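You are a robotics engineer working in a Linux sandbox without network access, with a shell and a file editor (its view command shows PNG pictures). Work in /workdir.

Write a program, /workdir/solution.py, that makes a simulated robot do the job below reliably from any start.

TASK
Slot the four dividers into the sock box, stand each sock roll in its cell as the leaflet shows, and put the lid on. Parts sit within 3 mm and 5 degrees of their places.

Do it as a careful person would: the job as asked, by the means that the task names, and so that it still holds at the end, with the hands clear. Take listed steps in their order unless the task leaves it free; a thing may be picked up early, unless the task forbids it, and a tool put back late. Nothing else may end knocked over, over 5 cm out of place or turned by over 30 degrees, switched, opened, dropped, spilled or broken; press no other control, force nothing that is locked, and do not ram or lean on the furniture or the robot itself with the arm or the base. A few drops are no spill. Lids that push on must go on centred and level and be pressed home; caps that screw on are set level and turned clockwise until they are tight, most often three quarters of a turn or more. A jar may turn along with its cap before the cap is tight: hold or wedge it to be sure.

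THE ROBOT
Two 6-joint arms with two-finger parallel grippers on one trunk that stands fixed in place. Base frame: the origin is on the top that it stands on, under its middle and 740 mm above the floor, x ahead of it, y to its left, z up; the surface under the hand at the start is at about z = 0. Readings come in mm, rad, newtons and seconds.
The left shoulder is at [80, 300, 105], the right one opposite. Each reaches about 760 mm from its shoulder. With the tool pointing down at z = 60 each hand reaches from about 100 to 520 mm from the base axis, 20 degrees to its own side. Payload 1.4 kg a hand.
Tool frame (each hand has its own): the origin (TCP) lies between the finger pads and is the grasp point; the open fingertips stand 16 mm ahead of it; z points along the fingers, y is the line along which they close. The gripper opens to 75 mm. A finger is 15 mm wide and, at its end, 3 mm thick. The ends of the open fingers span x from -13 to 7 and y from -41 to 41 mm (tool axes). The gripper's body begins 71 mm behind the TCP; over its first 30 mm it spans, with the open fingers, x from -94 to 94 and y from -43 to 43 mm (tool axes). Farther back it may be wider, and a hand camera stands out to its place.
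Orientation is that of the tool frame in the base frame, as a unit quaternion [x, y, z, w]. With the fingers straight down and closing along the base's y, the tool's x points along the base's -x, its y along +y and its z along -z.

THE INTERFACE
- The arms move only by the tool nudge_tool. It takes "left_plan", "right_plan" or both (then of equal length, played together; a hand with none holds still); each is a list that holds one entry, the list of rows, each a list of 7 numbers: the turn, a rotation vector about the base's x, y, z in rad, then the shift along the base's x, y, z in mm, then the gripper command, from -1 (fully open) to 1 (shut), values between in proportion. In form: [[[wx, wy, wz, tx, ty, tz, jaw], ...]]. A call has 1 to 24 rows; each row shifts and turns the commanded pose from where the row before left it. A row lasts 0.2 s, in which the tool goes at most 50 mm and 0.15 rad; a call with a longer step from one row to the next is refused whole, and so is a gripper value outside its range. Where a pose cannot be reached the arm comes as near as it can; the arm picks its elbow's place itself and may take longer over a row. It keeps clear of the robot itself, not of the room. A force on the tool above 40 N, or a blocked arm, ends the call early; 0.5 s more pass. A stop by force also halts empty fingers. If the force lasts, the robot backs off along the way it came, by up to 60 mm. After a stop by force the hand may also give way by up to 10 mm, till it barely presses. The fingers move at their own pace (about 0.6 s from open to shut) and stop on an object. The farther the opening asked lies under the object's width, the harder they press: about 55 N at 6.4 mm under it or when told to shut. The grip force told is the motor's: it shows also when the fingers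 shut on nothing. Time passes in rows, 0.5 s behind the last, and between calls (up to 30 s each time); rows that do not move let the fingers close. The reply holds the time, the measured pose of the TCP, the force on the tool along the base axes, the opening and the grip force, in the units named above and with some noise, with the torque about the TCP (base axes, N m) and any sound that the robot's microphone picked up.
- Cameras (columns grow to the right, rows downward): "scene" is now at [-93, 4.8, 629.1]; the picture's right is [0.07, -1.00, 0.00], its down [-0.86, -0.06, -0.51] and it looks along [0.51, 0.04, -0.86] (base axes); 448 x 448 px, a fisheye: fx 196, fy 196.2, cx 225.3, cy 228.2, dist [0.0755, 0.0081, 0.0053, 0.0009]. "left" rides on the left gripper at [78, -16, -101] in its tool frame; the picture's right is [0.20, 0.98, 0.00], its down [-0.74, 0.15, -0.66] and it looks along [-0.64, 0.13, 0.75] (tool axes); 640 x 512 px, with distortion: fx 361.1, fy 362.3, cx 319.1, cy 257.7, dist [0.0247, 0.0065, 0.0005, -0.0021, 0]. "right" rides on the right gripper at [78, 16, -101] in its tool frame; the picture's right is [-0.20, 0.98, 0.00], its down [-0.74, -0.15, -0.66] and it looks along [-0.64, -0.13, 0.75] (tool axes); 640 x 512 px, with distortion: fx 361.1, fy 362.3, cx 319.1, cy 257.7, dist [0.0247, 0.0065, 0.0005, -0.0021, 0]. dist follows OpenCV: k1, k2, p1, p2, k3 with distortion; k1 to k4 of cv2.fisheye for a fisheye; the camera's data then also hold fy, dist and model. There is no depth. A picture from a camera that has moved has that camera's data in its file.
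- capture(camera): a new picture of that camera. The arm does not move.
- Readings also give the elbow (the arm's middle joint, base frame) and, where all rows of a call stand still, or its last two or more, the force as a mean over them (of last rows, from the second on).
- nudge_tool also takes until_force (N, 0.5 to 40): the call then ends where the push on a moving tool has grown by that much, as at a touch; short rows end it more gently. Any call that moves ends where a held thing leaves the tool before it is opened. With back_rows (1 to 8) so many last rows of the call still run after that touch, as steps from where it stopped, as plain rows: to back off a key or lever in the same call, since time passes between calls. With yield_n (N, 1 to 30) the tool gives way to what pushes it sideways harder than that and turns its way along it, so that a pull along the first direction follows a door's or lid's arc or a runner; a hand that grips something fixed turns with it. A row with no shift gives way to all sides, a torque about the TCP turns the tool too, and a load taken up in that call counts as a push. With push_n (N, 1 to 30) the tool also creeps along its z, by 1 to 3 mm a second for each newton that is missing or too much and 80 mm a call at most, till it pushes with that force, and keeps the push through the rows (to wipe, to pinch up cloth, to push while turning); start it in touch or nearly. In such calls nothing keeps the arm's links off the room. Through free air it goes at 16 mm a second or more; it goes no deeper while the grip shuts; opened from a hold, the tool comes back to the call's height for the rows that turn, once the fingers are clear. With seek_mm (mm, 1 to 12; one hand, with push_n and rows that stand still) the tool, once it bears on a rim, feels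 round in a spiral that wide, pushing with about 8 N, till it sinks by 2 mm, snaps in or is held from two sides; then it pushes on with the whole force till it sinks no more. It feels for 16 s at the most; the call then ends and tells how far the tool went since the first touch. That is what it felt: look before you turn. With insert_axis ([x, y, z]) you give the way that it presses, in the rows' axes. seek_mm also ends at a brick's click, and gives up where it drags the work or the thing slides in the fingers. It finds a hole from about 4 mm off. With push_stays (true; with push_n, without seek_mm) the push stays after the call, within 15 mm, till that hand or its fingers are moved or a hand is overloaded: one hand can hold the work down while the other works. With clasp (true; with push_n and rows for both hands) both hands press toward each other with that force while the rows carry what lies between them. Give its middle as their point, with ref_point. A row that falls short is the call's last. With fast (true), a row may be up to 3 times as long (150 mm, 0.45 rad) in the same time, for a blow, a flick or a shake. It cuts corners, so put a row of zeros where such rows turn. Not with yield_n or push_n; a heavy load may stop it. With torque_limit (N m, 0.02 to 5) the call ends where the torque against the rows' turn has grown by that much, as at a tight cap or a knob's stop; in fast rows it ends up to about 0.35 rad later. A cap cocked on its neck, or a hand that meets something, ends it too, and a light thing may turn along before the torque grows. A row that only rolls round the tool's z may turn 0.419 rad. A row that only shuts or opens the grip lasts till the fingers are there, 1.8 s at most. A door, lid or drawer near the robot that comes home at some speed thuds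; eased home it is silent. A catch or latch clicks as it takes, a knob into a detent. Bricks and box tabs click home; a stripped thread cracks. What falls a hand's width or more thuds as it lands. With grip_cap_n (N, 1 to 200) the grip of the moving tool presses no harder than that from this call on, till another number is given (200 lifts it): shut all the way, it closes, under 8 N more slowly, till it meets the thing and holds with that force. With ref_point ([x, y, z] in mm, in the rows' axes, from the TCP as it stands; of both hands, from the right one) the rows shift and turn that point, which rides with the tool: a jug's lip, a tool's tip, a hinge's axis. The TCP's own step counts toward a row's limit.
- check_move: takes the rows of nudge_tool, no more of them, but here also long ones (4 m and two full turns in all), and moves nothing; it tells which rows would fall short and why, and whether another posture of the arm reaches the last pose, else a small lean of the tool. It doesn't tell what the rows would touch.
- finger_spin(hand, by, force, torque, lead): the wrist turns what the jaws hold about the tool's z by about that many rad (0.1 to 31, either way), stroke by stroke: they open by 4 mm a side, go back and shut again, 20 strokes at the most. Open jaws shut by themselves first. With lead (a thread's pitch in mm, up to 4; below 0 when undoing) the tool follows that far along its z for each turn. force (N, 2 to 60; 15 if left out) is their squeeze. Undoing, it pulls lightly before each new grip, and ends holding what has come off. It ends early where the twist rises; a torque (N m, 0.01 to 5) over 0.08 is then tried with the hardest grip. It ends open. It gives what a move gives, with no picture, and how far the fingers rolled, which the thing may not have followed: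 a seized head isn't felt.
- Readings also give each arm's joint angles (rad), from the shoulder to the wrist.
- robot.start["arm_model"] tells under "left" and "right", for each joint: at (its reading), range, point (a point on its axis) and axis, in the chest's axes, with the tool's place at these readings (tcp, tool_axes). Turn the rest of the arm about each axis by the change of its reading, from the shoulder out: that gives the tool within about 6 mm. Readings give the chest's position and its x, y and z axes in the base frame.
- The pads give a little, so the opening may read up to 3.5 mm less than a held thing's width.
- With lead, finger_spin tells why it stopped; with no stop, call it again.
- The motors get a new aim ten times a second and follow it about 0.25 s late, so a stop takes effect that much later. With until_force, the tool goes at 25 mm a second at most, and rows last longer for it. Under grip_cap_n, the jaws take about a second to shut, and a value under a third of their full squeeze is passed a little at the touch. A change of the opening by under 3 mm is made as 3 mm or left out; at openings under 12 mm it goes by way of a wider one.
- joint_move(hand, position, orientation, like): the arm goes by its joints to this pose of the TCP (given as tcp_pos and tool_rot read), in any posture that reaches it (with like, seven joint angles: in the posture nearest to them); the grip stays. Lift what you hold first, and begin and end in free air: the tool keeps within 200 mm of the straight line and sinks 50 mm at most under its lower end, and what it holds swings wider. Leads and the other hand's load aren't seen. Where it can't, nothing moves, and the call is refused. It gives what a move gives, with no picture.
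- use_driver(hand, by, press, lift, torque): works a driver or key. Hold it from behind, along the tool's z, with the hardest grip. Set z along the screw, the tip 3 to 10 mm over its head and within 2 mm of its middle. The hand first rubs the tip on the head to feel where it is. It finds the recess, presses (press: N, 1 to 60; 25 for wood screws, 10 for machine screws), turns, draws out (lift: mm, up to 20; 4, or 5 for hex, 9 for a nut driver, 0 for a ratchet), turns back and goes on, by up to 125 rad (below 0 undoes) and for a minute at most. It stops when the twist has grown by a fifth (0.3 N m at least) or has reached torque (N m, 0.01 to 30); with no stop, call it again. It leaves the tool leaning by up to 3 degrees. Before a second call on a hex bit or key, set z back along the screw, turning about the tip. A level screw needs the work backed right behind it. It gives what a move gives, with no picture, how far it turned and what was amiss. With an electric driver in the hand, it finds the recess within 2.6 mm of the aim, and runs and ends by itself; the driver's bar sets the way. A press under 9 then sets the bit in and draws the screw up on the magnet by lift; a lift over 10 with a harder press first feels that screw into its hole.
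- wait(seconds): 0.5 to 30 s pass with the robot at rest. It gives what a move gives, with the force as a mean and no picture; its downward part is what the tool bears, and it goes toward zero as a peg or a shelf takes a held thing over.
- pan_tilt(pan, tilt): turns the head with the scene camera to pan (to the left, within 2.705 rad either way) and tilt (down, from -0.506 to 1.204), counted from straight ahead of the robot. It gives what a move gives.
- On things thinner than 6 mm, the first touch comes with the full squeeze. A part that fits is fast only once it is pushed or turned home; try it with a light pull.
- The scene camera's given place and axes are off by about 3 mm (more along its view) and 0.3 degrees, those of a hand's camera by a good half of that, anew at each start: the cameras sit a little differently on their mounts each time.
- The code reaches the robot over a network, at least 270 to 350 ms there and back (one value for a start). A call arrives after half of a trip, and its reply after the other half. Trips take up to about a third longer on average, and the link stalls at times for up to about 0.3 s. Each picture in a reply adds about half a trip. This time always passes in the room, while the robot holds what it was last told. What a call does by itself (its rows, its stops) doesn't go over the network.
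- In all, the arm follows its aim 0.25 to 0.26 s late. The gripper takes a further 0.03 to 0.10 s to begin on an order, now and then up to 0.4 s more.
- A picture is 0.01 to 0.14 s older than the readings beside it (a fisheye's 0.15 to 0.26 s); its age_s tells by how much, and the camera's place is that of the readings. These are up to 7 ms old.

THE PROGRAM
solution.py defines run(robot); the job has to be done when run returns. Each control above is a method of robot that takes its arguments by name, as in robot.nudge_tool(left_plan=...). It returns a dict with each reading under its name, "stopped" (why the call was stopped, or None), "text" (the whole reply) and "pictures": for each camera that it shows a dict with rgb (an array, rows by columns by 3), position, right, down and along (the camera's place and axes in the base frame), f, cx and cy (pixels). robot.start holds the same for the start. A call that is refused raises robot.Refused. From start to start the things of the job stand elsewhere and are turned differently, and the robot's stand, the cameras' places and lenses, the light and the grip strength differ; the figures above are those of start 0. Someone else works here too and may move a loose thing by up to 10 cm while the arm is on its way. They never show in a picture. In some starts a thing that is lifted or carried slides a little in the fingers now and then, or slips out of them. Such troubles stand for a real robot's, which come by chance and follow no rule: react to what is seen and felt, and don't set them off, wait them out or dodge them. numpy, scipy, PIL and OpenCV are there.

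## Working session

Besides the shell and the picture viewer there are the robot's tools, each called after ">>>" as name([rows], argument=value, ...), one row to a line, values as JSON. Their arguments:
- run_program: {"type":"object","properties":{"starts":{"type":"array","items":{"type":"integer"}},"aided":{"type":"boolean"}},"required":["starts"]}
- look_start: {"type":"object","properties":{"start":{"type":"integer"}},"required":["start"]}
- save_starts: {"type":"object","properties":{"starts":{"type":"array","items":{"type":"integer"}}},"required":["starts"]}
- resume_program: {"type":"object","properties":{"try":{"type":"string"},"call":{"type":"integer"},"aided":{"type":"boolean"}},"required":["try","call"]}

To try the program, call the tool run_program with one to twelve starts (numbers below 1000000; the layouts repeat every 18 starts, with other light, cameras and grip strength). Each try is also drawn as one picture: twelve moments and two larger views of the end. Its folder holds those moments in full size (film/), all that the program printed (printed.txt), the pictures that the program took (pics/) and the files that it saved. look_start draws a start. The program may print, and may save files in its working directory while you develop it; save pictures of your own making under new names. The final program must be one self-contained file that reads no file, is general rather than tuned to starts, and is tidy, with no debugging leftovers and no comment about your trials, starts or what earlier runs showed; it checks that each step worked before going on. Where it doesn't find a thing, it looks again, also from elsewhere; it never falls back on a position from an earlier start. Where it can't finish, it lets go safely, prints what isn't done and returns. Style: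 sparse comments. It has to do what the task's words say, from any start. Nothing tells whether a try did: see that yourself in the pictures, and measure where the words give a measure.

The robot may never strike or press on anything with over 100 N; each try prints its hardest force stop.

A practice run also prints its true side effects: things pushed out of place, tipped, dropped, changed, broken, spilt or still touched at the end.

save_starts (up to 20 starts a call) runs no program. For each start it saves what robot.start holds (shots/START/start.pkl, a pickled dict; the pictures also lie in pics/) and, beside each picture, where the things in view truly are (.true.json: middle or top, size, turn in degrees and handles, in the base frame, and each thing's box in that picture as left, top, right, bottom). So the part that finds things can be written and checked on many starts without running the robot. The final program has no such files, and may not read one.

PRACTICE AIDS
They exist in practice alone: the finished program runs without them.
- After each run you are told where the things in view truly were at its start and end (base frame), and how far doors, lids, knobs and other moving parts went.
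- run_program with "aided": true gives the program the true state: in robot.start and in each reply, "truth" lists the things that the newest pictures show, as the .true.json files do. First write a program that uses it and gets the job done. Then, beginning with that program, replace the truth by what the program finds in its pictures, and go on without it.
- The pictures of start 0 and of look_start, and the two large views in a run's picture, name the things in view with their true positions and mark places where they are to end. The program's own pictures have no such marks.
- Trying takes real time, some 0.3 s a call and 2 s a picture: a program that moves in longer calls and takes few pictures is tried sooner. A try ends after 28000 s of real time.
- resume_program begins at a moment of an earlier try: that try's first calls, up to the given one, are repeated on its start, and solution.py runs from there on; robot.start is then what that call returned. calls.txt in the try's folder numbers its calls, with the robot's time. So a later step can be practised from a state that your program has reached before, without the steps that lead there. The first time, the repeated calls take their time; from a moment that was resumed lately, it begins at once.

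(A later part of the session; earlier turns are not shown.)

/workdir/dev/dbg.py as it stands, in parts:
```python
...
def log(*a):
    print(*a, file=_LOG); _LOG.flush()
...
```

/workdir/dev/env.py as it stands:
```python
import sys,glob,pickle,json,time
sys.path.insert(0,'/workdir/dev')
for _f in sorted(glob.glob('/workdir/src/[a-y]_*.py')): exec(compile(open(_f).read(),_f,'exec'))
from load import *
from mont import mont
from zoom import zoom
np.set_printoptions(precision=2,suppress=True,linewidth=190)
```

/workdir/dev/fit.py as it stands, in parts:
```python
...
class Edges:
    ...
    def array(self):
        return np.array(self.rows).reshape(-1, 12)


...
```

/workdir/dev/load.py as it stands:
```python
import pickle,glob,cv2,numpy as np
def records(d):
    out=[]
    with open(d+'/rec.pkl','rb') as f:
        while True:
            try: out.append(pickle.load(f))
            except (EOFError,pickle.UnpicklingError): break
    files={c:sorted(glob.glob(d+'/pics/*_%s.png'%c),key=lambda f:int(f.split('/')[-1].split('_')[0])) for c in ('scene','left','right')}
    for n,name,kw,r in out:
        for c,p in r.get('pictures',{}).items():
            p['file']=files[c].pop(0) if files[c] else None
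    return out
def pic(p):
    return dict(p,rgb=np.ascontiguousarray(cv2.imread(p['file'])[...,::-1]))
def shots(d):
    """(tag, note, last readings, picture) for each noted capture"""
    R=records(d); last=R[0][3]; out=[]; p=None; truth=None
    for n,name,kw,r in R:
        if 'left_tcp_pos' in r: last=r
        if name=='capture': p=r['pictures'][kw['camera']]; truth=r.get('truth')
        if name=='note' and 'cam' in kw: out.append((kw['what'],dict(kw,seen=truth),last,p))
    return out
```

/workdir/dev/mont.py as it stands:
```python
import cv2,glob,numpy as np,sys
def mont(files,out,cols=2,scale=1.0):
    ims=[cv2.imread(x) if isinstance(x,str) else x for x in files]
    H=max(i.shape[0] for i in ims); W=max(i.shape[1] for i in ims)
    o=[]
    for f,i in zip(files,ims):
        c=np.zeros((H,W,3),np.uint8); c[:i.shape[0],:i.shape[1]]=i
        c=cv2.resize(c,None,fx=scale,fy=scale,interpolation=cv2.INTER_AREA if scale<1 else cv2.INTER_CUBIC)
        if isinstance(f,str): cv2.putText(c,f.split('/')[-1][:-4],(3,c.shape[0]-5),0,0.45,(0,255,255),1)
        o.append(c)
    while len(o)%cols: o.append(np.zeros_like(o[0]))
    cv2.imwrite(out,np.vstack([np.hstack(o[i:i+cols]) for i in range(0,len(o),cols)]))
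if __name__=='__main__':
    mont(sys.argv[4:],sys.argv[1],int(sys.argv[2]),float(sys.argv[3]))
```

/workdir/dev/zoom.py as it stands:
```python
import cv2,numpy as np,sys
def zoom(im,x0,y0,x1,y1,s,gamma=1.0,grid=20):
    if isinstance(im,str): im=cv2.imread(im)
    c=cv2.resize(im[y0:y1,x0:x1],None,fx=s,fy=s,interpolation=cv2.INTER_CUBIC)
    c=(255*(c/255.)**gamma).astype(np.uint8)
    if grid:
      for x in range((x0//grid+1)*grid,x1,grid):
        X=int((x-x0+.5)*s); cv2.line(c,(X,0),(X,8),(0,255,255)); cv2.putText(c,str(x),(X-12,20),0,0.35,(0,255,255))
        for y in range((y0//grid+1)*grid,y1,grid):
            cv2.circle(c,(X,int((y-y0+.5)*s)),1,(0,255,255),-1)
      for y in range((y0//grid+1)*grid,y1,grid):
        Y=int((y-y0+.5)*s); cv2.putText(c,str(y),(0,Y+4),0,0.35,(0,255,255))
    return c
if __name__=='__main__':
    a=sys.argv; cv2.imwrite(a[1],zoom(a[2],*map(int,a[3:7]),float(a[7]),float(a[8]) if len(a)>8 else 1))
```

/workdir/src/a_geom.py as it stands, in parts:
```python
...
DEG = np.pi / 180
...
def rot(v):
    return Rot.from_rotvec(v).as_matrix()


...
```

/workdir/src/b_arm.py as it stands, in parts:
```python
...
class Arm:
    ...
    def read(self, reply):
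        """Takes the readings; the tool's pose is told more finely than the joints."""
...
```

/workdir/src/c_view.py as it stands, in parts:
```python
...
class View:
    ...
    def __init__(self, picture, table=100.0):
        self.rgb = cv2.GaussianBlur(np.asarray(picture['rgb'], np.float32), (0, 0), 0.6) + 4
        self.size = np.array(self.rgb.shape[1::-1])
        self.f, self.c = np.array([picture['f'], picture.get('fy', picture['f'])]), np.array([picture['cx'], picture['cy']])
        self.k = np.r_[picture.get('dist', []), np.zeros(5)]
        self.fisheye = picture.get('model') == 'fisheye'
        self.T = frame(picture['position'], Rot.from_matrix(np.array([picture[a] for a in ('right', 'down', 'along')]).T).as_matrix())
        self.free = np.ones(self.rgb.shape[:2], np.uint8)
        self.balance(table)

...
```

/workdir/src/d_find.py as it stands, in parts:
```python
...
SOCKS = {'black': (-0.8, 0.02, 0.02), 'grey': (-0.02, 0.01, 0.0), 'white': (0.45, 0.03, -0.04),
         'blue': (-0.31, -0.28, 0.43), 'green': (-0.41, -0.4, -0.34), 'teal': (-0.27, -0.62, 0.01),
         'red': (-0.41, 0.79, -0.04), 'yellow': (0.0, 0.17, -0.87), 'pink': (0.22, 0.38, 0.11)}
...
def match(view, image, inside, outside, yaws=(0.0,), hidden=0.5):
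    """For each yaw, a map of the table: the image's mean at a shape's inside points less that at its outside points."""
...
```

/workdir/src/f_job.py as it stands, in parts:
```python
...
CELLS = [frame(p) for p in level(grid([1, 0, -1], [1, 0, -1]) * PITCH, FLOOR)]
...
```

>>> run_program(starts=[147,148,150,151,152,153,154,155,156,157,158,159], aided=true)

```text
start 147: the program ran to its end; ended at 1423 s after 705 calls; force stops 0; side effects: none; picture: runs/049_start147/film.png
truly, at the start (base frame, mm): long divider middle [169.0, 473.0, 24.0], turned -90.0 degrees; short divider middle [194.0, 490.0, 32.0], turned -90.0 degrees; long divider middle [347.0, 468.0, 24.0], turned -99.0 degrees; short divider middle [228.0, 490.0, 32.0], turned -90.0 degrees; black sock roll middle [142.0, -233.0, 32.0], turned 60.0 degrees; grey sock roll middle [340.0, -40.0, 32.0], turned -101.0 degrees; white sock roll middle [313.0, -194.0, 32.0], turned 42.0 degrees; blue sock roll middle [100.0, -55.0, 32.0], turned 4.0 degrees; green sock roll middle [467.0, -193.0, 32.0], turned 29.0 degrees; teal sock roll middle [432.0, -93.0, 32.0], turned 108.0 degrees; red sock roll middle [275.0, -359.0, 32.0], turned -62.0 degrees; yellow sock roll middle [143.0, 26.0, 32.0], turned -142.0 degrees; pink sock roll middle [249.0, -66.0, 32.0], turned 58.0 degrees; sock box lid middle [568.0, 528.0, 18.0], turned -112.0 degrees; sock box middle [325.0, 180.0, 40.0], turned -90.0 degrees; leaflet middle [659.0, 101.0, 133.0], turned -89.0 degrees
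truly, at the end (base frame, mm): long divider middle [289.0, 180.0, 30.0], turned 90.0 degrees; short divider middle [325.0, 136.0, 30.0], turned 180.0 degrees; long divider middle [363.0, 180.0, 30.0], turned 90.0 degrees; short divider middle [326.0, 225.0, 30.0], turned -180.0 degrees; black sock roll middle [398.0, 269.0, 38.0], turned -135.0 degrees; grey sock roll middle [399.0, 181.0, 38.0], turned -71.0 degrees; white sock roll middle [401.0, 92.0, 38.0], turned 117.0 degrees; blue sock roll middle [325.0, 268.0, 38.0], turned 34.0 degrees; green sock roll middle [324.0, 181.0, 38.0], turned -166.0 degrees; teal sock roll middle [324.0, 92.0, 38.0], turned 108.0 degrees; red sock roll middle [251.0, 267.0, 38.0], turned 163.0 degrees; yellow sock roll middle [251.0, 181.0, 38.0], turned -81.0 degrees; pink sock roll middle [253.0, 91.0, 38.0], turned 104.0 degrees; sock box lid middle [325.0, 180.0, 92.0], turned -90.0 degrees
checked 14 calls 705

start 148: the program ran to its end; ended at 1450 s after 739 calls; force stops 0; side effects: none; picture: runs/049_start148/film.png
truly, at the start (base frame, mm): long divider middle [351.0, 619.0, 24.0], turned -94.0 degrees; short divider middle [194.0, 590.0, 32.0], turned -90.0 degrees; long divider middle [316.0, 610.0, 24.0], turned -88.0 degrees; short divider middle [228.0, 590.0, 32.0], turned -90.0 degrees; black sock roll middle [95.0, -62.0, 32.0], turned 21.0 degrees; grey sock roll middle [527.0, -201.0, 32.0], turned 95.0 degrees; white sock roll middle [313.0, -228.0, 32.0], turned 100.0 degrees; blue sock roll middle [132.0, 126.0, 32.0], turned -169.0 degrees; green sock roll middle [363.0, 11.0, 32.0], turned 179.0 degrees; teal sock roll middle [526.0, -89.0, 32.0], turned 45.0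 degrees; red sock roll middle [494.0, 232.0, 32.0], turned -177.0 degrees; yellow sock roll middle [199.0, -17.0, 32.0], turned -94.0 degrees; pink sock roll middle [290.0, 53.0, 32.0], turned -39.0 degrees; sock box lid middle [550.0, 676.0, 18.0], turned -71.0 degrees; sock box middle [325.0, 280.0, 40.0], turned -90.0 degrees; leaflet middle [654.0, 217.0, 133.0], turned -88.0 degrees
truly, at the end (base frame, mm): long divider middle [363.0, 281.0, 30.0], turned 90.0 degrees; short divider middle [326.0, 237.0, 30.0], turned -180.0 degrees; long divider middle [289.0, 281.0, 30.0], turned 90.0 degrees; short divider middle [326.0, 325.0, 30.0], turned -180.0 degrees; black sock roll middle [400.0, 367.0, 38.0], turned 171.0 degrees; grey sock roll middle [399.0, 279.0, 38.0], turned -100.0 degrees; white sock roll middle [400.0, 191.0, 38.0], turned 131.0 degrees; blue sock roll middle [324.0, 369.0, 38.0], turned -79.0 degrees; green sock roll middle [325.0, 280.0, 38.0], turned -136.0 degrees; teal sock roll middle [326.0, 192.0, 38.0], turned 167.0 degrees; red sock roll middle [250.0, 369.0, 38.0], turned -162.0 degrees; yellow sock roll middle [251.0, 281.0, 38.0], turned -34.0 degrees; pink sock roll middle [251.0, 193.0, 38.0], turned -8.0 degrees; sock box lid middle [326.0, 280.0, 92.0], turned -90.0 degrees
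checked 14 calls 739

start 150: the program ran to its end; ended at 1299 s after 656 calls; force stops 0; side effects: none; picture: runs/049_start150/film.png
truly, at the start (base frame, mm): long divider middle [169.0, 593.0, 24.0], turned -90.0 degrees; short divider middle [194.0, 590.0, 32.0], turned -90.0 degrees; long divider middle [351.0, 567.0, 24.0], turned -95.0 degrees; short divider middle [228.0, 590.0, 32.0], turned -90.0 degrees; black sock roll middle [94.0, -31.0, 32.0], turned 74.0 degrees; grey sock roll middle [463.0, 20.0, 32.0], turned -165.0 degrees; white sock roll middle [477.0, -101.0, 32.0], turned -155.0 degrees; blue sock roll middle [160.0, 319.0, 32.0], turned 46.0 degrees; green sock roll middle [516.0, -214.0, 32.0], turned 62.0 degrees; teal sock roll middle [120.0, 193.0, 32.0], turned -118.0 degrees; red sock roll middle [343.0, -145.0, 32.0], turned -45.0 degrees; yellow sock roll middle [240.0, -54.0, 32.0], turned 172.0 degrees; pink sock roll middle [497.0, 97.0, 32.0], turned -160.0 degrees; sock box lid middle [592.0, 621.0, 18.0], turned -176.0 degrees; sock box middle [325.0, 280.0, 40.0], turned -90.0 degrees; leaflet middle [647.0, 192.0, 133.0], turned -88.0 degrees
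truly, at the end (base frame, mm): long divider middle [289.0, 281.0, 30.0], turned -90.0 degrees; short divider middle [326.0, 237.0, 30.0], turned 180.0 degrees; long divider middle [363.0, 281.0, 30.0], turned -90.0 degrees; short divider middle [326.0, 325.0, 30.0], turned -180.0 degrees; black sock roll middle [398.0, 367.0, 38.0], turned -92.0 degrees; grey sock roll middle [401.0, 281.0, 38.0], turned -135.0 degrees; white sock roll middle [402.0, 192.0, 38.0], turned -139.0 degrees; blue sock roll middle [325.0, 368.0, 38.0], turned -44.0 degrees; green sock roll middle [324.0, 281.0, 38.0], turned -102.0 degrees; teal sock roll middle [326.0, 193.0, 38.0], turned -42.0 degrees; red sock roll middle [253.0, 368.0, 38.0], turned 30.0 degrees; yellow sock roll middle [252.0, 279.0, 38.0], turned -126.0 degrees; pink sock roll middle [252.0, 192.0, 38.0], turned -161.0 degrees; sock box lid middle [325.0, 280.0, 92.0], turned 90.0 degrees
checked 14 calls 656

start 151: the program ran to its end; ended at 1152 s after 613 calls; force stops 0; side effects: none; picture: runs/049_start151/film.png
truly, at the start (base frame, mm): long divider middle [262.0, 590.0, 32.0], turned -90.0 degrees; short divider middle [194.0, 590.0, 32.0], turned -90.0 degrees; long divider middle [309.0, 568.0, 32.0], turned -90.0 degrees; short divider middle [228.0, 590.0, 32.0], turned -90.0 degrees; black sock roll middle [413.0, 71.0, 32.0], turned 122.0 degrees; grey sock roll middle [378.0, -121.0, 32.0], turned -1.0 degrees; white sock roll middle [265.0, 67.0, 32.0], turned 8.0 degrees; blue sock roll middle [106.0, -84.0, 32.0], turned -15.0 degrees; green sock roll middle [272.0, -56.0, 32.0], turned 121.0 degrees; teal sock roll middle [119.0, 194.0, 32.0], turned -18.0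 degrees; red sock roll middle [479.0, -24.0, 32.0], turned -8.0 degrees; yellow sock roll middle [86.0, 106.0, 32.0], turned 29.0 degrees; pink sock roll middle [491.0, 173.0, 32.0], turned 84.0 degrees; sock box lid middle [522.0, 713.0, 18.0], turned 158.0 degrees; sock box middle [325.0, 280.0, 40.0], turned -90.0 degrees; leaflet middle [674.0, 220.0, 133.0], turned -90.0 degrees
truly, at the end (base frame, mm): long divider middle [362.0, 282.0, 30.0], turned -90.0 degrees; short divider middle [326.0, 238.0, 30.0], turned -180.0 degrees; long divider middle [288.0, 282.0, 30.0], turned -90.0 degrees; short divider middle [326.0, 326.0, 30.0], turned -180.0 degrees; black sock roll middle [399.0, 369.0, 38.0], turned -117.0 degrees; grey sock roll middle [399.0, 281.0, 38.0], turned 60.0 degrees; white sock roll middle [401.0, 193.0, 38.0], turned 19.0 degrees; blue sock roll middle [326.0, 369.0, 38.0], turned 120.0 degrees; green sock roll middle [327.0, 282.0, 38.0], turned -179.0 degrees; teal sock roll middle [326.0, 194.0, 38.0], turned 42.0 degrees; red sock roll middle [251.0, 368.0, 38.0], turned 37.0 degrees; yellow sock roll middle [251.0, 280.0, 38.0], turned 103.0 degrees; pink sock roll middle [253.0, 192.0, 38.0], turned 85.0 degrees; sock box lid middle [325.0, 280.0, 92.0], turned 90.0 degrees
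Setback: the white roll is not where it was
checked 14 calls 613

start 152: the program ran to its end; ended at 1355 s after 701 calls; force stops 0; side effects: none; picture: runs/049_start152/film.png
truly, at the start (base frame, mm): long divider middle [338.0, 477.0, 24.0], turned -84.0 degrees; short divider middle [194.0, 490.0, 32.0], turned -90.0 degrees; long divider middle [296.0, 490.0, 32.0], turned -90.0 degrees; short divider middle [228.0, 490.0, 32.0], turned -90.0 degrees; black sock roll middle [336.0, -89.0, 32.0], turned 112.0 degrees; grey sock roll middle [95.0, -78.0, 32.0], turned 36.0 degrees; white sock roll middle [442.0, -179.0, 32.0], turned -41.0 degrees; blue sock roll middle [357.0, -320.0, 32.0], turned -75.0 degrees; green sock roll middle [345.0, -240.0, 32.0], turned 34.0 degrees; teal sock roll middle [515.0, 141.0, 32.0], turned 160.0 degrees; red sock roll middle [515.0, -17.0, 32.0], turned -106.0 degrees; yellow sock roll middle [306.0, -9.0, 32.0], turned -104.0 degrees; pink sock roll middle [143.0, 84.0, 32.0], turned 154.0 degrees; sock box lid middle [550.0, 552.0, 18.0], turned 140.0 degrees; sock box middle [325.0, 180.0, 40.0], turned -90.0 degrees; leaflet middle [675.0, 129.0, 133.0], turned -91.0 degrees
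truly, at the end (base frame, mm): long divider middle [289.0, 181.0, 30.0], turned 90.0 degrees; short divider middle [326.0, 225.0, 30.0], turned -180.0 degrees; long divider middle [363.0, 181.0, 30.0], turned 90.0 degrees; short divider middle [326.0, 137.0, 30.0], turned -180.0 degrees; black sock roll middle [399.0, 269.0, 38.0], turned -173.0 degrees; grey sock roll middle [401.0, 181.0, 38.0], turned 142.0 degrees; white sock roll middle [401.0, 92.0, 38.0], turned -12.0 degrees; blue sock roll middle [326.0, 269.0, 38.0], turned 76.0 degrees; green sock roll middle [325.0, 180.0, 38.0], turned -146.0 degrees; teal sock roll middle [326.0, 91.0, 38.0], turned 145.0 degrees; red sock roll middle [251.0, 268.0, 38.0], turned -76.0 degrees; yellow sock roll middle [250.0, 181.0, 38.0], turned -43.0 degrees; pink sock roll middle [252.0, 92.0, 38.0], turned -86.0 degrees; sock box lid middle [325.0, 180.0, 92.0], turned 90.0 degrees
checked 14 calls 701

start 153: the program ran to its end; ended at 1267 s after 649 calls; force stops 0; side effects: none; picture: runs/049_start153/film.png
truly, at the start (base frame, mm): long divider middle [157.0, 593.0, 24.0], turned -84.0 degrees; short divider middle [194.0, 590.0, 32.0], turned -90.0 degrees; long divider middle [296.0, 589.0, 32.0], turned -90.0 degrees; short divider middle [228.0, 590.0, 32.0], turned -90.0 degrees; black sock roll middle [338.0, -117.0, 32.0], turned 106.0 degrees; grey sock roll middle [256.0, -130.0, 32.0], turned -34.0 degrees; white sock roll middle [483.0, -50.0, 32.0], turned -110.0 degrees; blue sock roll middle [191.0, -43.0, 32.0], turned 16.0 degrees; green sock roll middle [391.0, -8.0, 32.0], turned -48.0 degrees; teal sock roll middle [347.0, 85.0, 32.0], turned 108.0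 degrees; red sock roll middle [167.0, 89.0, 32.0], turned -54.0 degrees; yellow sock roll middle [370.0, -226.0, 32.0], turned 24.0 degrees; pink sock roll middle [504.0, 179.0, 32.0], turned -148.0 degrees; sock box lid middle [459.0, 595.0, 18.0], turned -83.0 degrees; sock box middle [325.0, 280.0, 40.0], turned -90.0 degrees; leaflet middle [675.0, 159.0, 133.0], turned -88.0 degrees
truly, at the end (base frame, mm): long divider middle [289.0, 281.0, 30.0], turned -90.0 degrees; short divider middle [326.0, 237.0, 30.0], turned -180.0 degrees; long divider middle [363.0, 281.0, 30.0], turned 90.0 degrees; short divider middle [325.0, 325.0, 30.0], turned -180.0 degrees; black sock roll middle [399.0, 366.0, 38.0], turned -135.0 degrees; grey sock roll middle [399.0, 279.0, 38.0], turned 26.0 degrees; white sock roll middle [399.0, 192.0, 38.0], turned -65.0 degrees; blue sock roll middle [325.0, 367.0, 38.0], turned 45.0 degrees; green sock roll middle [325.0, 280.0, 38.0], turned -3.0 degrees; teal sock roll middle [325.0, 192.0, 38.0], turned 123.0 degrees; red sock roll middle [251.0, 368.0, 38.0], turned -24.0 degrees; yellow sock roll middle [251.0, 280.0, 38.0], turned 173.0 degrees; pink sock roll middle [252.0, 191.0, 38.0], turned -148.0 degrees; sock box lid middle [325.0, 280.0, 92.0], turned -90.0 degrees
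checked 14 calls 649

start 154: the program ran to its end; ended at 1371 s after 698 calls; force stops 0; side effects: none; picture: runs/049_start154/film.png
truly, at the start (base frame, mm): long divider middle [330.0, 601.0, 24.0], turned -84.0 degrees; short divider middle [194.0, 590.0, 32.0], turned -90.0 degrees; long divider middle [296.0, 590.0, 32.0], turned -90.0 degrees; short divider middle [228.0, 590.0, 32.0], turned -90.0 degrees; black sock roll middle [172.0, 91.0, 32.0], turned 50.0 degrees; grey sock roll middle [272.0, -90.0, 32.0], turned 95.0 degrees; white sock roll middle [435.0, -2.0, 32.0], turned 104.0 degrees; blue sock roll middle [200.0, -3.0, 32.0], turned -44.0 degrees; green sock roll middle [348.0, -252.0, 32.0], turned 132.0 degrees; teal sock roll middle [332.0, 36.0, 32.0], turned 160.0 degrees; red sock roll middle [497.0, 181.0, 32.0], turned -23.0 degrees; yellow sock roll middle [474.0, -131.0, 32.0], turned -42.0 degrees; pink sock roll middle [63.0, -155.0, 32.0], turned 103.0 degrees; sock box lid middle [536.0, 694.0, 18.0], turned 162.0 degrees; sock box middle [325.0, 280.0, 40.0], turned -90.0 degrees; leaflet middle [675.0, 229.0, 133.0], turned -88.0 degrees
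truly, at the end (base frame, mm): long divider middle [289.0, 281.0, 30.0], turned 90.0 degrees; short divider middle [326.0, 237.0, 30.0], turned -180.0 degrees; long divider middle [363.0, 281.0, 30.0], turned 90.0 degrees; short divider middle [326.0, 326.0, 30.0], turned 180.0 degrees; black sock roll middle [399.0, 369.0, 38.0], turned 170.0 degrees; grey sock roll middle [400.0, 282.0, 38.0], turned 155.0 degrees; white sock roll middle [400.0, 192.0, 38.0], turned 135.0 degrees; blue sock roll middle [326.0, 367.0, 38.0], turned 77.0 degrees; green sock roll middle [324.0, 279.0, 38.0], turned -62.0 degrees; teal sock roll middle [325.0, 192.0, 38.0], turned 161.0 degrees; red sock roll middle [250.0, 368.0, 38.0], turned 7.0 degrees; yellow sock roll middle [252.0, 281.0, 38.0], turned 78.0 degrees; pink sock roll middle [250.0, 192.0, 38.0], turned -166.0 degrees; sock box lid middle [326.0, 280.0, 92.0], turned 90.0 degrees
checked 14 calls 698

start 155: the program ran to its end; ended at 1413 s after 667 calls; force stops 0; side effects: none; picture: runs/049_start155/film.png
truly, at the start (base frame, mm): long divider middle [346.0, 539.0, 24.0], turned -84.0 degrees; short divider middle [194.0, 540.0, 32.0], turned -90.0 degrees; long divider middle [296.0, 540.0, 32.0], turned -90.0 degrees; short divider middle [228.0, 540.0, 32.0], turned -90.0 degrees; black sock roll middle [185.0, 2.0, 32.0], turned 30.0 degrees; grey sock roll middle [143.0, 143.0, 32.0], turned 52.0 degrees; white sock roll middle [492.0, 205.0, 32.0], turned 101.0 degrees; blue sock roll middle [276.0, 24.0, 32.0], turned -54.0 degrees; green sock roll middle [426.0, -205.0, 32.0], turned 54.0 degrees; teal sock roll middle [264.0, -136.0, 32.0], turned 127.0 degrees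; red sock roll middle [127.0, -218.0, 32.0], turned -57.0 degrees; yellow sock roll middle [86.0, -90.0, 32.0], turned -78.0 degrees; pink sock roll middle [425.0, -120.0, 32.0], turned 94.0 degrees; sock box lid middle [524.0, 545.0, 18.0], turned 85.0 degrees; sock box middle [325.0, 230.0, 40.0], turned -90.0 degrees; leaflet middle [659.0, 146.0, 133.0], turned -90.0 degrees
truly, at the end (base frame, mm): long divider middle [289.0, 231.0, 30.0], turned 90.0 degrees; short divider middle [326.0, 275.0, 30.0], turned 180.0 degrees; long divider middle [363.0, 231.0, 30.0], turned 90.0 degrees; short divider middle [326.0, 186.0, 30.0], turned 180.0 degrees; black sock roll middle [399.0, 317.0, 38.0], turned 120.0 degrees; grey sock roll middle [400.0, 231.0, 38.0], turned 81.0 degrees; white sock roll middle [401.0, 141.0, 38.0], turned 71.0 degrees; blue sock roll middle [325.0, 319.0, 38.0], turned -38.0 degrees; green sock roll middle [324.0, 231.0, 38.0], turned 174.0 degrees; teal sock roll middle [325.0, 143.0, 38.0], turned 142.0 degrees; red sock roll middle [250.0, 318.0, 38.0], turned 123.0 degrees; yellow sock roll middle [251.0, 229.0, 38.0], turned -4.0 degrees; pink sock roll middle [252.0, 143.0, 38.0], turned -133.0 degrees; sock box lid middle [325.0, 230.0, 92.0], turned 90.0 degrees
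Setback: the pink roll is not where it was
checked 14 calls 667

start 156: the program ran to its end; ended at 1529 s after 757 calls; force stops 0; side effects: none; picture: runs/049_start156/film.png
truly, at the start (base frame, mm): long divider middle [262.0, 490.0, 32.0], turned -90.0 degrees; short divider middle [194.0, 490.0, 32.0], turned -90.0 degrees; long divider middle [157.0, 491.0, 24.0], turned -92.0 degrees; short divider middle [228.0, 490.0, 32.0], turned -90.0 degrees; black sock roll middle [293.0, -5.0, 32.0], turned 154.0 degrees; grey sock roll middle [362.0, -195.0, 32.0], turned -162.0 degrees; white sock roll middle [464.0, 2.0, 32.0], turned 94.0 degrees; blue sock roll middle [386.0, -300.0, 32.0], turned -34.0 degrees; green sock roll middle [521.0, -259.0, 32.0], turned -139.0 degrees; teal sock roll middle [246.0, -116.0, 32.0], turned 81.0 degrees; red sock roll middle [498.0, 267.0, 32.0], turned 111.0 degrees; yellow sock roll middle [329.0, -96.0, 32.0], turned -103.0 degrees; pink sock roll middle [494.0, -117.0, 32.0], turned -122.0 degrees; sock box lid middle [590.0, 507.0, 18.0], turned 84.0 degrees; sock box middle [325.0, 180.0, 40.0], turned -90.0 degrees; leaflet middle [674.0, 120.0, 133.0], turned -90.0 degrees
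truly, at the end (base frame, mm): long divider middle [288.0, 180.0, 30.0], turned 90.0 degrees; short divider middle [326.0, 136.0, 30.0], turned -180.0 degrees; long divider middle [362.0, 180.0, 30.0], turned 90.0 degrees; short divider middle [325.0, 225.0, 30.0], turned 180.0 degrees; black sock roll middle [398.0, 268.0, 38.0], turned -81.0 degrees; grey sock roll middle [400.0, 180.0, 38.0], turned -101.0 degrees; white sock roll middle [400.0, 93.0, 38.0], turned 123.0 degrees; blue sock roll middle [325.0, 268.0, 38.0], turned 146.0 degrees; green sock roll middle [325.0, 180.0, 38.0], turned 56.0 degrees; teal sock roll middle [326.0, 92.0, 38.0], turned 111.0 degrees; red sock roll middle [252.0, 268.0, 38.0], turned 125.0 degrees; yellow sock roll middle [251.0, 180.0, 38.0], turned -58.0 degrees; pink sock roll middle [252.0, 92.0, 38.0], turned 75.0 degrees; sock box lid middle [325.0, 180.0, 92.0], turned 90.0 degrees
Setback: the black roll is not where it was
checked 14 calls 757

start 157: the program ran to its end; ended at 1380 s after 689 calls; force stops 0; side effects: none; picture: runs/049_start157/film.png
truly, at the start (base frame, mm): long divider middle [138.0, 542.0, 24.0], turned -95.0 degrees; short divider middle [194.0, 590.0, 32.0], turned -90.0 degrees; long divider middle [334.0, 623.0, 24.0], turned -84.0 degrees; short divider middle [228.0, 590.0, 32.0], turned -90.0 degrees; black sock roll middle [237.0, -58.0, 32.0], turned -150.0 degrees; grey sock roll middle [111.0, -71.0, 32.0], turned 86.0 degrees; white sock roll middle [446.0, 74.0, 32.0], turned -89.0 degrees; blue sock roll middle [360.0, -131.0, 32.0], turned 72.0 degrees; green sock roll middle [581.0, -108.0, 32.0], turned -8.0 degrees; teal sock roll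 middle [212.0, 85.0, 32.0], turned 91.0 degrees; red sock roll middle [492.0, 152.0, 32.0], turned 2.0 degrees; yellow sock roll middle [328.0, 50.0, 32.0], turned 86.0 degrees; pink sock roll middle [490.0, -241.0, 32.0], turned 104.0 degrees; sock box lid middle [578.0, 638.0, 18.0], turned -139.0 degrees; sock box middle [325.0, 280.0, 40.0], turned -90.0 degrees; leaflet middle [648.0, 196.0, 133.0], turned -91.0 degrees
truly, at the end (base frame, mm): long divider middle [363.0, 281.0, 30.0], turned 90.0 degrees; short divider middle [326.0, 237.0, 30.0], turned -180.0 degrees; long divider middle [289.0, 281.0, 30.0], turned 90.0 degrees; short divider middle [326.0, 325.0, 30.0], turned -180.0 degrees; black sock roll middle [398.0, 367.0, 38.0], turned -60.0 degrees; grey sock roll middle [400.0, 280.0, 38.0], turned 162.0 degrees; white sock roll middle [400.0, 192.0, 38.0], turned -44.0 degrees; blue sock roll middle [325.0, 369.0, 38.0], turned 161.0 degrees; green sock roll middle [325.0, 281.0, 38.0], turned 157.0 degrees; teal sock roll middle [325.0, 192.0, 38.0], turned 122.0 degrees; red sock roll middle [251.0, 368.0, 38.0], turned 31.0 degrees; yellow sock roll middle [252.0, 281.0, 38.0], turned 131.0 degrees; pink sock roll middle [251.0, 192.0, 38.0], turned -106.0 degrees; sock box lid middle [325.0, 280.0, 92.0], turned -90.0 degrees
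checked 14 calls 689

start 158: the program ran to its end; ended at 1311 s after 665 calls; force stops 0; side effects: none; picture: runs/049_start158/film.png
truly, at the start (base frame, mm): long divider middle [262.0, 540.0, 32.0], turned -90.0 degrees; short divider middle [194.0, 540.0, 32.0], turned -90.0 degrees; long divider middle [304.0, 535.0, 32.0], turned -85.0 degrees; short divider middle [228.0, 540.0, 32.0], turned -90.0 degrees; black sock roll middle [76.0, -110.0, 32.0], turned -137.0 degrees; grey sock roll middle [108.0, 81.0, 32.0], turned 9.0 degrees; white sock roll middle [369.0, -121.0, 32.0], turned 33.0 degrees; blue sock roll middle [201.0, 4.0, 32.0], turned -144.0 degrees; green sock roll middle [487.0, -216.0, 32.0], turned -130.0 degrees; teal sock roll middle [387.0, -12.0, 32.0], turned -133.0 degrees; red sock roll middle [503.0, 192.0, 32.0], turned -5.0 degrees; yellow sock roll middle [204.0, -86.0, 32.0], turned -48.0 degrees; pink sock roll middle [482.0, 115.0, 32.0], turned 87.0 degrees; sock box lid middle [517.0, 628.0, 18.0], turned 34.0 degrees; sock box middle [325.0, 230.0, 40.0], turned -90.0 degrees; leaflet middle [660.0, 157.0, 133.0], turned -87.0 degrees
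truly, at the end (base frame, mm): long divider middle [363.0, 231.0, 30.0], turned 90.0 degrees; short divider middle [326.0, 187.0, 30.0], turned -180.0 degrees; long divider middle [289.0, 231.0, 30.0], turned 90.0 degrees; short divider middle [326.0, 275.0, 30.0], turned -180.0 degrees; black sock roll middle [398.0, 318.0, 38.0], turned 14.0 degrees; grey sock roll middle [400.0, 228.0, 38.0], turned 84.0 degrees; white sock roll middle [401.0, 141.0, 38.0], turned 63.0 degrees; blue sock roll middle [325.0, 319.0, 38.0], turned -38.0 degrees; green sock roll middle [324.0, 231.0, 38.0], turned 35.0 degrees; teal sock roll middle [326.0, 142.0, 38.0], turned -132.0 degrees; red sock roll middle [252.0, 317.0, 38.0], turned 25.0 degrees; yellow sock roll middle [252.0, 230.0, 38.0], turned 13.0 degrees; pink sock roll middle [253.0, 141.0, 38.0], turned 87.0 degrees; sock box lid middle [325.0, 230.0, 92.0], turned -90.0 degrees
checked 14 calls 665

start 159: the program ran to its end; ended at 1588 s after 747 calls; force stops 0; side effects: none; picture: runs/049_start159/film.png
truly, at the start (base frame, mm): long divider middle [157.0, 405.0, 24.0], turned -86.0 degrees; short divider middle [194.0, 390.0, 32.0], turned -90.0 degrees; long divider middle [336.0, 369.0, 24.0], turned -91.0 degrees; short divider middle [228.0, 390.0, 32.0], turned -90.0 degrees; black sock roll middle [296.0, -205.0, 32.0], turned -151.0 degrees; grey sock roll middle [606.0, -298.0, 32.0], turned 142.0 degrees; white sock roll middle [316.0, -321.0, 32.0], turned 142.0 degrees; blue sock roll middle [460.0, -338.0, 32.0], turned 119.0 degrees; green sock roll middle [460.0, -131.0, 32.0], turned 101.0 degrees; teal sock roll middle [243.0, -108.0, 32.0], turned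 99.0 degrees; red sock roll middle [503.0, 113.0, 32.0], turned 26.0 degrees; yellow sock roll middle [26.0, -136.0, 32.0], turned 26.0 degrees; pink sock roll middle [159.0, 70.0, 32.0], turned 161.0 degrees; sock box lid middle [527.0, 430.0, 18.0], turned 100.0 degrees; sock box middle [325.0, 80.0, 40.0], turned -90.0 degrees; leaflet middle [674.0, 20.0, 133.0], turned -90.0 degrees
truly, at the end (base frame, mm): long divider middle [288.0, 81.0, 30.0], turned 90.0 degrees; short divider middle [326.0, 125.0, 30.0], turned -180.0 degrees; long divider middle [362.0, 81.0, 30.0], turned 90.0 degrees; short divider middle [325.0, 37.0, 30.0], turned 180.0 degrees; black sock roll middle [399.0, 168.0, 38.0], turned -91.0 degrees; grey sock roll middle [399.0, 81.0, 38.0], turned -7.0 degrees; white sock roll middle [400.0, -8.0, 38.0], turned -99.0 degrees; blue sock roll middle [324.0, 168.0, 38.0], turned -31.0 degrees; green sock roll middle [324.0, 81.0, 38.0], turned -124.0 degrees; teal sock roll middle [326.0, -9.0, 38.0], turned 129.0 degrees; red sock roll middle [251.0, 168.0, 38.0], turned 55.0 degrees; yellow sock roll middle [252.0, 80.0, 38.0], turned 131.0 degrees; pink sock roll middle [252.0, -9.0, 38.0], turned 161.0 degrees; sock box lid middle [325.0, 80.0, 92.0], turned 90.0 degrees
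Setback: the white roll is not where it was
checked 14 calls 747
```

```bash
cd /workdir && cat dev/off.py && python3 dev/off.py 049 2>&1 | tail -40; grep -h CHECK runs/049_start150/log.txt | grep -v POINT
```

```text
"""Offline access to the looks of a run."""
exec(open('/workdir/dev/env.py').read())
import os
_src=open('/workdir/dev/dbg.py').read(); _pickle=pickle
exec(_src[_src.index('def _restore'):_src.index('_views = []')])
class Rb:
    def __init__(s,p): s.p=p
    def capture(s,camera): return dict(pictures={camera:pic(s.p)})
def looks(d,match='',only=None):
    R={n:r for n,name,kw,r in records(d) if name=='capture'}
    cp=sorted(glob.glob(d+'/cp_*.pkl'))
    full=pickle.load(open(cp[0],'rb'))['job'] if cp else {}
    for f in sorted(glob.glob(d+'/dbg/[0-9]*.pkl'),key=lambda f:int(os.path.basename(f)[:-4])):
        n=int(os.path.basename(f)[:-4]); S=pickle.load(open(f,'rb'))
        if match in S['tag'] and n in R and (only is None or n in only):
            p=R[n]['pictures'][S['hand']]
            job,S=_restore(f,Rb(p))
            for k in ('top','hints','unseen'):
                if k in full: setattr(job,k,full[k].copy())
            job.truth=R[n].get('truth'); job.file=p['file']
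            yield n,S['tag'],job,[a for a in job.arms if a.name==S['hand']][0]
def marks(v,fits,box=None,k=3,gamma=0.8):
    im=(255*(np.clip(v.rgb[...,::-1],0,255)/255)**gamma).astype(np.uint8).copy()
    x0,y0,x1,y1=box or (0,0,640,512); im=cv2.resize(im[y0:y1,x0:x1],None,fx=k,fy=k,interpolation=cv2.INTER_CUBIC)
    for f in fits:
        if hasattr(f,'uv'):
            for u,hh,vv in zip(f.uv,f.hit,f.free):
                cv2.circle(im,tuple(int(x) for x in ((u-[x0,y0]+.5)*k-.5).round()),1,((255,255,0) if hh else (0,0,255)) if vv else (255,0,0),-1)
    return im
CHECK 70 long divider True [-0.  -0.   0.9] [-0.   0.2  0. ]
CHECK 119 long divider True [-0.  -0.   1.1] [-0.   0.3  0. ]
CHECK 162 short divider True [ 0.   0.1 -1.6] [-0.  -0.1  0. ]
CHECK 207 short divider True [ 0.  -0.   2.4] [ 0.  -0.2  0. ]
CHECK 241 black roll True [-0.1 -0.6  0. ] [0. 0. 0.]
CHECK 269 grey roll True [1.2 0.5 0. ] [0. 0. 0.]
CHECK 300 white roll True [ 1.5 -0.3  0. ] [0. 0. 0.]
CHECK 354 blue roll True [-0.2  0.3  0. ] [0. 0. 0.]
CHECK 422 green roll True [-0.9  0.5  0. ] [0. 0. 0.]
CHECK 443 teal roll True [0.8 0.5 0. ] [0. 0. 0.]
CHECK 480 red roll False [2.6 1.1 0. ] [0. 0. 0.]
CHECK 499 red roll True [1.3 0.8 0. ] [0. 0. 0.]
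CHECK 527 yellow roll False [ 2.  -0.3  0. ] [0. 0. 0.]
CHECK 549 yellow roll True [ 0.3 -0.8  0. ] [0. 0. 0.]
CHECK 580 pink roll True [ 0.1 -0.3  0. ] [0. 0. 0.]
CHECK 582 black roll True [-0.1 -0.4  0. ] [0. 0. 0.]
CHECK 584 grey roll True [1.1 0.6 0. ] [0. 0. 0.]
CHECK 586 white roll True [ 1.4 -0.2  0. ] [0. 0. 0.]
CHECK 588 blue roll True [-0.4  0.6  0. ] [0. 0. 0.]
CHECK 590 green roll True [-0.9  0.4  0. ] [0. 0. 0.]
CHECK 592 teal roll True [0.7 0.6 0. ] [0. 0. 0.]
CHECK 594 red roll True [1.4 0.9 0. ] [0. 0. 0.]
CHECK 596 yellow roll True [ 0.3 -1.   0. ] [0. 0. 0.]
CHECK 598 pink roll True [-0.1 -0.4  0. ] [0. 0. 0.]
CHECK 652 box lid True [ 0.2 -1.4  0.2] [ 0.   0.  -0.2]
```

```bash
cd /workdir && cat dev/env.py; ls runs/049_start150 | head -30; cat > dev/t110.py <<'EOF'
exec(open('/workdir/dev/env.py').read())
d='/workdir/runs/049_start150'
last={}
for n,name,kw,r in records(d):
    if isinstance(r,dict) and r.get('truth'):
        for t in r['truth']: last[t['name']]=(n,t)
for k,v in last.items(): print(k,v)
EOF
python3 dev/t110.py
```

```text
import sys,glob,pickle,json,time
sys.path.insert(0,'/workdir/dev')
for _f in sorted(glob.glob('/workdir/src/[a-y]_*.py')): exec(compile(open(_f).read(),_f,'exec'))
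from load import *
from mont import mont
from zoom import zoom
np.set_printoptions(precision=2,suppress=True,linewidth=190)
calls.txt
cp_015.pkl
cp_070.pkl
cp_119.pkl
cp_162.pkl
cp_207.pkl
cp_241.pkl
cp_269.pkl
cp_300.pkl
cp_354.pkl
cp_422.pkl
cp_443.pkl
cp_499.pkl
cp_549.pkl
cp_580.pkl
cp_582.pkl
cp_584.pkl
cp_586.pkl
cp_588.pkl
cp_590.pkl
cp_592.pkl
cp_594.pkl
cp_596.pkl
cp_598.pkl
cp_652.pkl
dbg
film
film.png
log.txt
pics
long divider (656, {'name': 'long divider', 'centre': [363.0, 281.0, 30.0], 'size': [258.0, 4.0, 48.0], 'yaw': -90.0, 'tilt': 0, 'foot_top_z': [6.0, 54.0]})
short divider (656, {'name': 'short divider', 'centre': [326.0, 325.0, 30.0], 'size': [216.0, 4.0, 48.0], 'yaw': -180.0, 'tilt': 0, 'foot_top_z': [6.0, 54.0]})
black sock roll (656, {'name': 'black sock roll', 'centre': [398.0, 367.0, 38.0], 'size': [48.0, 48.0, 64.0], 'yaw': -92.0, 'tilt': 0, 'foot_top_z': [6.0, 70.0]})
grey sock roll (656, {'name': 'grey sock roll', 'centre': [401.0, 281.0, 38.0], 'size': [48.0, 48.0, 64.0], 'yaw': -135.0, 'tilt': 0, 'foot_top_z': [6.0, 70.0]})
white sock roll (656, {'name': 'white sock roll', 'centre': [402.0, 192.0, 38.0], 'size': [48.0, 48.0, 64.0], 'yaw': -139.0, 'tilt': 0, 'foot_top_z': [6.0, 70.0]})
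blue sock roll (656, {'name': 'blue sock roll', 'centre': [325.0, 368.0, 38.0], 'size': [48.0, 48.0, 64.0], 'yaw': -44.0, 'tilt': 0, 'foot_top_z': [6.0, 70.0]})
green sock roll (656, {'name': 'green sock roll', 'centre': [324.0, 281.0, 38.0], 'size': [48.0, 48.0, 64.0], 'yaw': -102.0, 'tilt': 0, 'foot_top_z': [6.0, 70.0]})
teal sock roll (656, {'name': 'teal sock roll', 'centre': [326.0, 193.0, 38.0], 'size': [48.0, 48.0, 64.0], 'yaw': -42.0, 'tilt': 0, 'foot_top_z': [6.0, 70.0]})
red sock roll (656, {'name': 'red sock roll', 'centre': [253.0, 368.0, 38.0], 'size': [48.0, 48.0, 64.0], 'yaw': 30.0, 'tilt': 0, 'foot_top_z': [6.0, 70.0]})
yellow sock roll (656, {'name': 'yellow sock roll', 'centre': [252.0, 279.0, 38.0], 'size': [48.0, 48.0, 64.0], 'yaw': -126.0, 'tilt': 0, 'foot_top_z': [6.0, 70.0]})
pink sock roll (656, {'name': 'pink sock roll', 'centre': [252.0, 192.0, 38.0], 'size': [48.0, 48.0, 64.0], 'yaw': -161.0, 'tilt': 0, 'foot_top_z': [6.0, 70.0]})
sock box lid (656, {'name': 'sock box lid', 'centre': [325.0, 280.0, 92.0], 'size': [274.0, 232.0, 35.0], 'yaw': 90.0, 'tilt': 0, 'foot_top_z': [74.0, 109.0]})
sock box (653, {'name': 'sock box', 'centre': [325.0, 280.0, 40.0], 'size': [274.0, 232.0, 80.0], 'yaw': -90.0, 'tilt': 0, 'foot_top_z': [0.0, 80.0]})
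leaflet (653, {'name': 'leaflet', 'centre': [647.0, 192.0, 133.0], 'size': [420.0, 193.0, 265.0], 'yaw': -88.0, 'tilt': 0, 'foot_top_z': [0.0, 265.0]})
```

```bash
cd /workdir && cat > dev/t110.py <<'EOF'
exec(open('/workdir/dev/env.py').read())
import re,os
names=list(SOCKS)
rows=[]
for d in sorted(glob.glob('/workdir/runs/0[3-9]*_start*')):
    if not os.path.exists(d+'/log.txt'): continue
    chk={}
    for l in open(d+'/log.txt'):
        m=re.match(r'CHECK (\d+) (\w+) roll (True|False) \[([^\]]*)\]',l)
        if m: chk.setdefault(m[2],[]).append((int(m[1]),m[3],np.array(m[4].split(),float)))
    if len(chk)<9: continue
    tr={}
    for n,name,kw,r in records(d):
        if isinstance(r,dict) and r.get('truth'): tr[n]=r['truth']
    if not tr: continue
    def at(n,nm):
        for k in sorted(tr,key=lambda k:abs(k-n)):
            for t in tr[k]:
                if t['name']==nm: return np.array(t['centre']),t['yaw']
    for c,L in chk.items():
        k=names.index(c)
        for j,(n,ok,e) in enumerate(L):
            p,_=at(n,c+' sock roll'); b,yaw=at(n,'sock box')
            want=b[:2]+rot(Z*(yaw+90)*DEG)[:2,:2]@CELLS[k][:2,3]
            rows.append((int(d.split('/')[-1][:3]),int(d.split('start')[1]),k,j==len(L)-1,ok=='True',*(p[:2]-want),*e[:2],j))
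R=np.array(rows,float); np.save('/tmp/rolls.npy',R)
print(len(R), sorted(set(R[:,0])))
F=R[R[:,3]==1]
print('final true mean',F[:,5:7].mean(0),'sd',F[:,5:7].std(0),'measured mean',F[:,7:9].mean(0),'sd',F[:,7:9].std(0))
D=F[:,5:7]-F[:,7:9]; print('true-measured',D.mean(0),D.std(0))
for k in range(9):
    s=F[:,2]==k; print(names[k],F[s,5:7].mean(0),F[s,5:7].std(0),' diff',D[s].mean(0),D[s].std(0))
r=np.linalg.norm(F[:,5:7],axis=1); print(np.histogram(r,[0,0.5,1.2,1.5,2.1,2.5,2.9,3.1,4,10]))
print(F[r>2.5])
G=R[R[:,9]==0]; print('first true',G[:,5:7].mean(0),G[:,5:7].std(0),'ok share',G[:,4].mean())
EOF
python3 dev/t110.py
```

```text
1185 [np.float64(30.0), np.float64(34.0), np.float64(36.0), np.float64(37.0), np.float64(44.0), np.float64(49.0)]
final true mean [ 0.31 -0.02] sd [0.86 0.8 ] measured mean [0.02 0.08] sd [0.64 0.72]
true-measured [ 0.29 -0.09] [0.56 0.44]
black [-0.58  0.02] [0.74 0.84]  diff [-0.56 -0.27] [0.4  0.41]
grey [0.8  0.18] [0.77 0.83]  diff [0.71 0.16] [0.47 0.42]
white [ 1.02 -0.36] [0.78 0.83]  diff [ 0.82 -0.14] [0.41 0.32]
blue [-0.09  0.  ] [0.67 0.83]  diff [ 0.24 -0.31] [0.42 0.33]
green [-0.04  0.09] [0.67 0.87]  diff [0.04 0.2 ] [0.38 0.47]
teal [ 0.37 -0.02] [0.64 0.7 ]  diff [0.3 0.2] [0.42 0.38]
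red [0.3  0.08] [0.71 0.65]  diff [ 0.21 -0.33] [0.41 0.36]
yellow [0.31 0.14] [0.66 0.67]  diff [ 0.28 -0.07] [0.36 0.32]
pink [ 0.7  -0.27] [0.82 0.73]  diff [ 0.61 -0.26] [0.33 0.41]
(array([ 95, 216, 112,  34,  27,   2,   0,   0,   0]), array([ 0. ,  0.5,  1.2,  1.5,  2.1,  2.5,  2.9,  3.1,  4. , 10. ]))
[[ 37.   93.    8.    1.    1.    2.   -2.    1.3  -1.2   2. ]
 [ 44.  149.    2.    1.    1.    2.   -2.    0.7  -1.2   1. ]]
first true [0.56 0.32] [1.42 1.11] ok share 0.6337448559670782
```

```bash
cd /workdir && cat > dev/t111.py <<'EOF'
exec(open('/workdir/dev/env.py').read())
import re,os
names=list(SOCKS)
rows=[]
for d in sorted(glob.glob('/workdir/runs/0[3-9]*_start*')):
    if not os.path.exists(d+'/log.txt'): continue
    chk=[]
    for l in open(d+'/log.txt'):
        m=re.match(r'CHECK (\d+) (\w+) roll (True|False) \[([^\]]*)\]',l)
        if m: chk.append((int(m[1]),m[2],np.array(m[4].split(),float)))
    if len(chk)<18: continue
    tr={};cam={}
    for n,name,kw,r in records(d):
        if isinstance(r,dict) and r.get('truth'): tr[n]=r['truth']
        if name=='capture' and 'left' in r['pictures']: cam[n]=r['pictures']['left']
    if not tr: continue
    def at(n,nm):
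        for k in sorted(tr,key=lambda k:abs(k-n)):
            for t in tr[k]:
                if t['name']==nm: return np.array(t['centre']),t['yaw']
    for n,c,e in chk:
        k=names.index(c)
        p,ry=at(n,c+' sock roll'); b,yaw=at(n,'sock box')
        want=b[:2]+CELLS[k][:2,3]
        eye=np.array(cam[n]['position']); v=(p+Z*32-eye); v=v[:2]/-v[2]
        rows.append((int(d.split('start')[1]),k,*(p[:2]-want-e[:2]),*v,ry*DEG,*e[:2],b[1]))
R=np.array(rows,float); np.save('/tmp/rolls2.npy',R)
D=R[:,2:4]; v=R[:,4:6]; print(len(R),D.mean(0),D.std(0))
for k in range(9):
    s=R[:,1]==k
    c,sn=np.cos(R[s,6]),np.sin(R[s,6])
    A=np.r_[np.c_[v[s,0],-v[s,1],c,-sn,R[s,7]],np.c_[v[s,1],v[s,0],sn,c,R[s,8]]]; y=np.r_[D[s,0],D[s,1]]
    x=np.linalg.lstsq(A,y,rcond=None)[0]
    print(names[k],'v',v[s].mean(0),v[s].std(0),'D',D[s].mean(0),D[s].std(0),'fit',x,'res',(y-A@x).std())
for by in sorted(set(R[:,9])):
    s=R[:,9]==by
    if s.sum()>30: print(by,s.sum(),np.array([D[s&(R[:,1]==k)].mean(0) for k in range(9)]).T)
EOF
python3 dev/t111.py
```

```text
1185 [ 0.44 -0.51] [17.39 15.5 ]
black v [0.85 0.19] [0.08 0.17] D [ 3.87 -9.25] [12.57 25.89] fit [  7.68 -10.38   3.6  -10.98  -0.96] res 18.52103646026602
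grey v [ 0.85 -0.08] [0.07 0.15] D [-1.45 -4.76] [ 6.84 15.44] fit [ 0.46 -6.67  1.7   1.4   1.59] res 11.64994918792091
white v [ 0.83 -0.34] [0.07 0.14] D [-7.65 -2.67] [26.16  7.55] fit [-6.56 -7.18  8.83 -0.25  4.33] res 17.87162232174097
blue v [0.73 0.22] [0.07 0.17] D [ 7.73 -3.49] [20.68  9.09] fit [ 8.27 -6.41  1.98  5.71  1.62] res 15.11305473896048
green v [ 0.72 -0.09] [0.08 0.16] D [0.04 0.13] [0.39 0.47] fit [-0.01  0.18 -0.2  -0.24 -0.04] res 0.3662444144669045
teal v [ 0.68 -0.36] [0.06 0.12] D [-5.65  2.65] [18.49  7.91] fit [-12.77   3.91 -10.19   3.1    1.02] res 12.880009139274557
red v [0.6  0.22] [0.06 0.19] D [8.51 2.26] [25.6   7.84] fit [16.11  1.09 -8.97  1.64 -0.42] res 17.364220433559478
yellow v [ 0.58 -0.11] [0.05 0.17] D [2.49 5.04] [ 7.01 15.83] fit [ 3.61  8.85  3.66 -3.11 -1.22] res 11.67966918380082
pink v [ 0.54 -0.41] [0.06 0.14] D [-3.05  7.05] [11.59 23.7 ] fit [-6.74  5.32 -0.8  -8.06 -2.3 ] res 17.98494984039265
80.0 135 [[-0.62  0.47  0.86  0.04  0.16  0.53 -0.04  0.54  0.65]
 [ 0.29 -0.24 -0.07 -0.05  0.51  0.02 -0.07 -0.1  -0.45]]
180.0 381 [[  9.53  -3.82 -16.68  16.42   0.07 -14.47  21.3    4.98  -7.01]
 [-19.68 -10.7   -5.83  -6.92   0.12   6.07   6.59  11.52  14.15]]
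230.0 125 [[-0.47  0.89  0.7   0.27 -0.11  0.09  0.03  0.28  0.65]
 [-0.55 -0.19 -0.52 -0.34  0.03  0.47 -0.59 -0.13 -0.43]]
280.0 475 [[-0.56  0.7   0.76  0.25  0.01  0.11  0.23  0.27  0.55]
 [-0.32  0.15 -0.14 -0.24  0.04  0.23 -0.4  -0.05 -0.12]]
```

```bash
cd /workdir && sed -i 's|want=b\[:2\]+CELLS\[k\]\[:2,3\]|want=b[:2]+rot(Z*(yaw+90)*DEG)[:2,:2]@CELLS[k][:2,3]|' dev/t111.py && python3 dev/t111.py
```

```text
1185 [ 0.25 -0.09] [0.56 0.43]
black v [0.85 0.19] [0.08 0.17] D [-0.59 -0.22] [0.37 0.46] fit [-0.71 -0.16 -0.21 -0.16 -0.01] res 0.35990717001391637
grey v [ 0.85 -0.08] [0.07 0.15] D [0.67 0.09] [0.43 0.4 ] fit [ 0.65  0.15 -0.21 -0.33 -0.04] res 0.3165594681645447
white v [ 0.83 -0.34] [0.07 0.14] D [ 0.78 -0.21] [0.41 0.35] fit [ 0.84  0.14 -0.23 -0.16  0.03] res 0.3361652696554594
blue v [0.73 0.22] [0.07 0.17] D [ 0.18 -0.18] [0.4  0.36] fit [ 0.18 -0.3  -0.09 -0.18 -0.01] res 0.3603134410789944
green v [ 0.72 -0.09] [0.08 0.16] D [0.04 0.13] [0.39 0.47] fit [-0.01  0.18 -0.2  -0.24 -0.04] res 0.3662444144669045
teal v [ 0.68 -0.36] [0.06 0.12] D [0.23 0.14] [0.43 0.38] fit [ 0.03  0.26 -0.2  -0.21 -0.03] res 0.3496556255622554
red v [0.6  0.22] [0.06 0.19] D [ 0.17 -0.27] [0.42 0.37] fit [ 0.03 -0.4  -0.23 -0.19  0.  ] res 0.3456436232813387
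yellow v [ 0.58 -0.11] [0.05 0.17] D [ 0.26 -0.08] [0.36 0.33] fit [ 0.41 -0.02 -0.11 -0.11  0.03] res 0.3287364815525268
pink v [ 0.54 -0.41] [0.06 0.14] D [ 0.58 -0.29] [0.34 0.41] fit [ 0.91  0.19 -0.21 -0.05  0.02] res 0.3215701480537898
80.0 135 [[-0.62  0.47  0.86  0.04  0.16  0.53 -0.04  0.54  0.65]
 [ 0.29 -0.24 -0.07 -0.05  0.51  0.02 -0.07 -0.1  -0.45]]
180.0 381 [[-0.61  0.72  0.88  0.12  0.07  0.34  0.32  0.16  0.54]
 [-0.15  0.25 -0.27 -0.17  0.12 -0.06 -0.05 -0.11 -0.38]]
230.0 125 [[-0.47  0.89  0.7   0.27 -0.11  0.09  0.03  0.28  0.65]
 [-0.55 -0.19 -0.52 -0.34  0.03  0.47 -0.59 -0.13 -0.43]]
280.0 475 [[-0.56  0.7   0.76  0.25  0.01  0.11  0.23  0.27  0.55]
 [-0.32  0.15 -0.14 -0.24  0.04  0.23 -0.4  -0.05 -0.12]]
```

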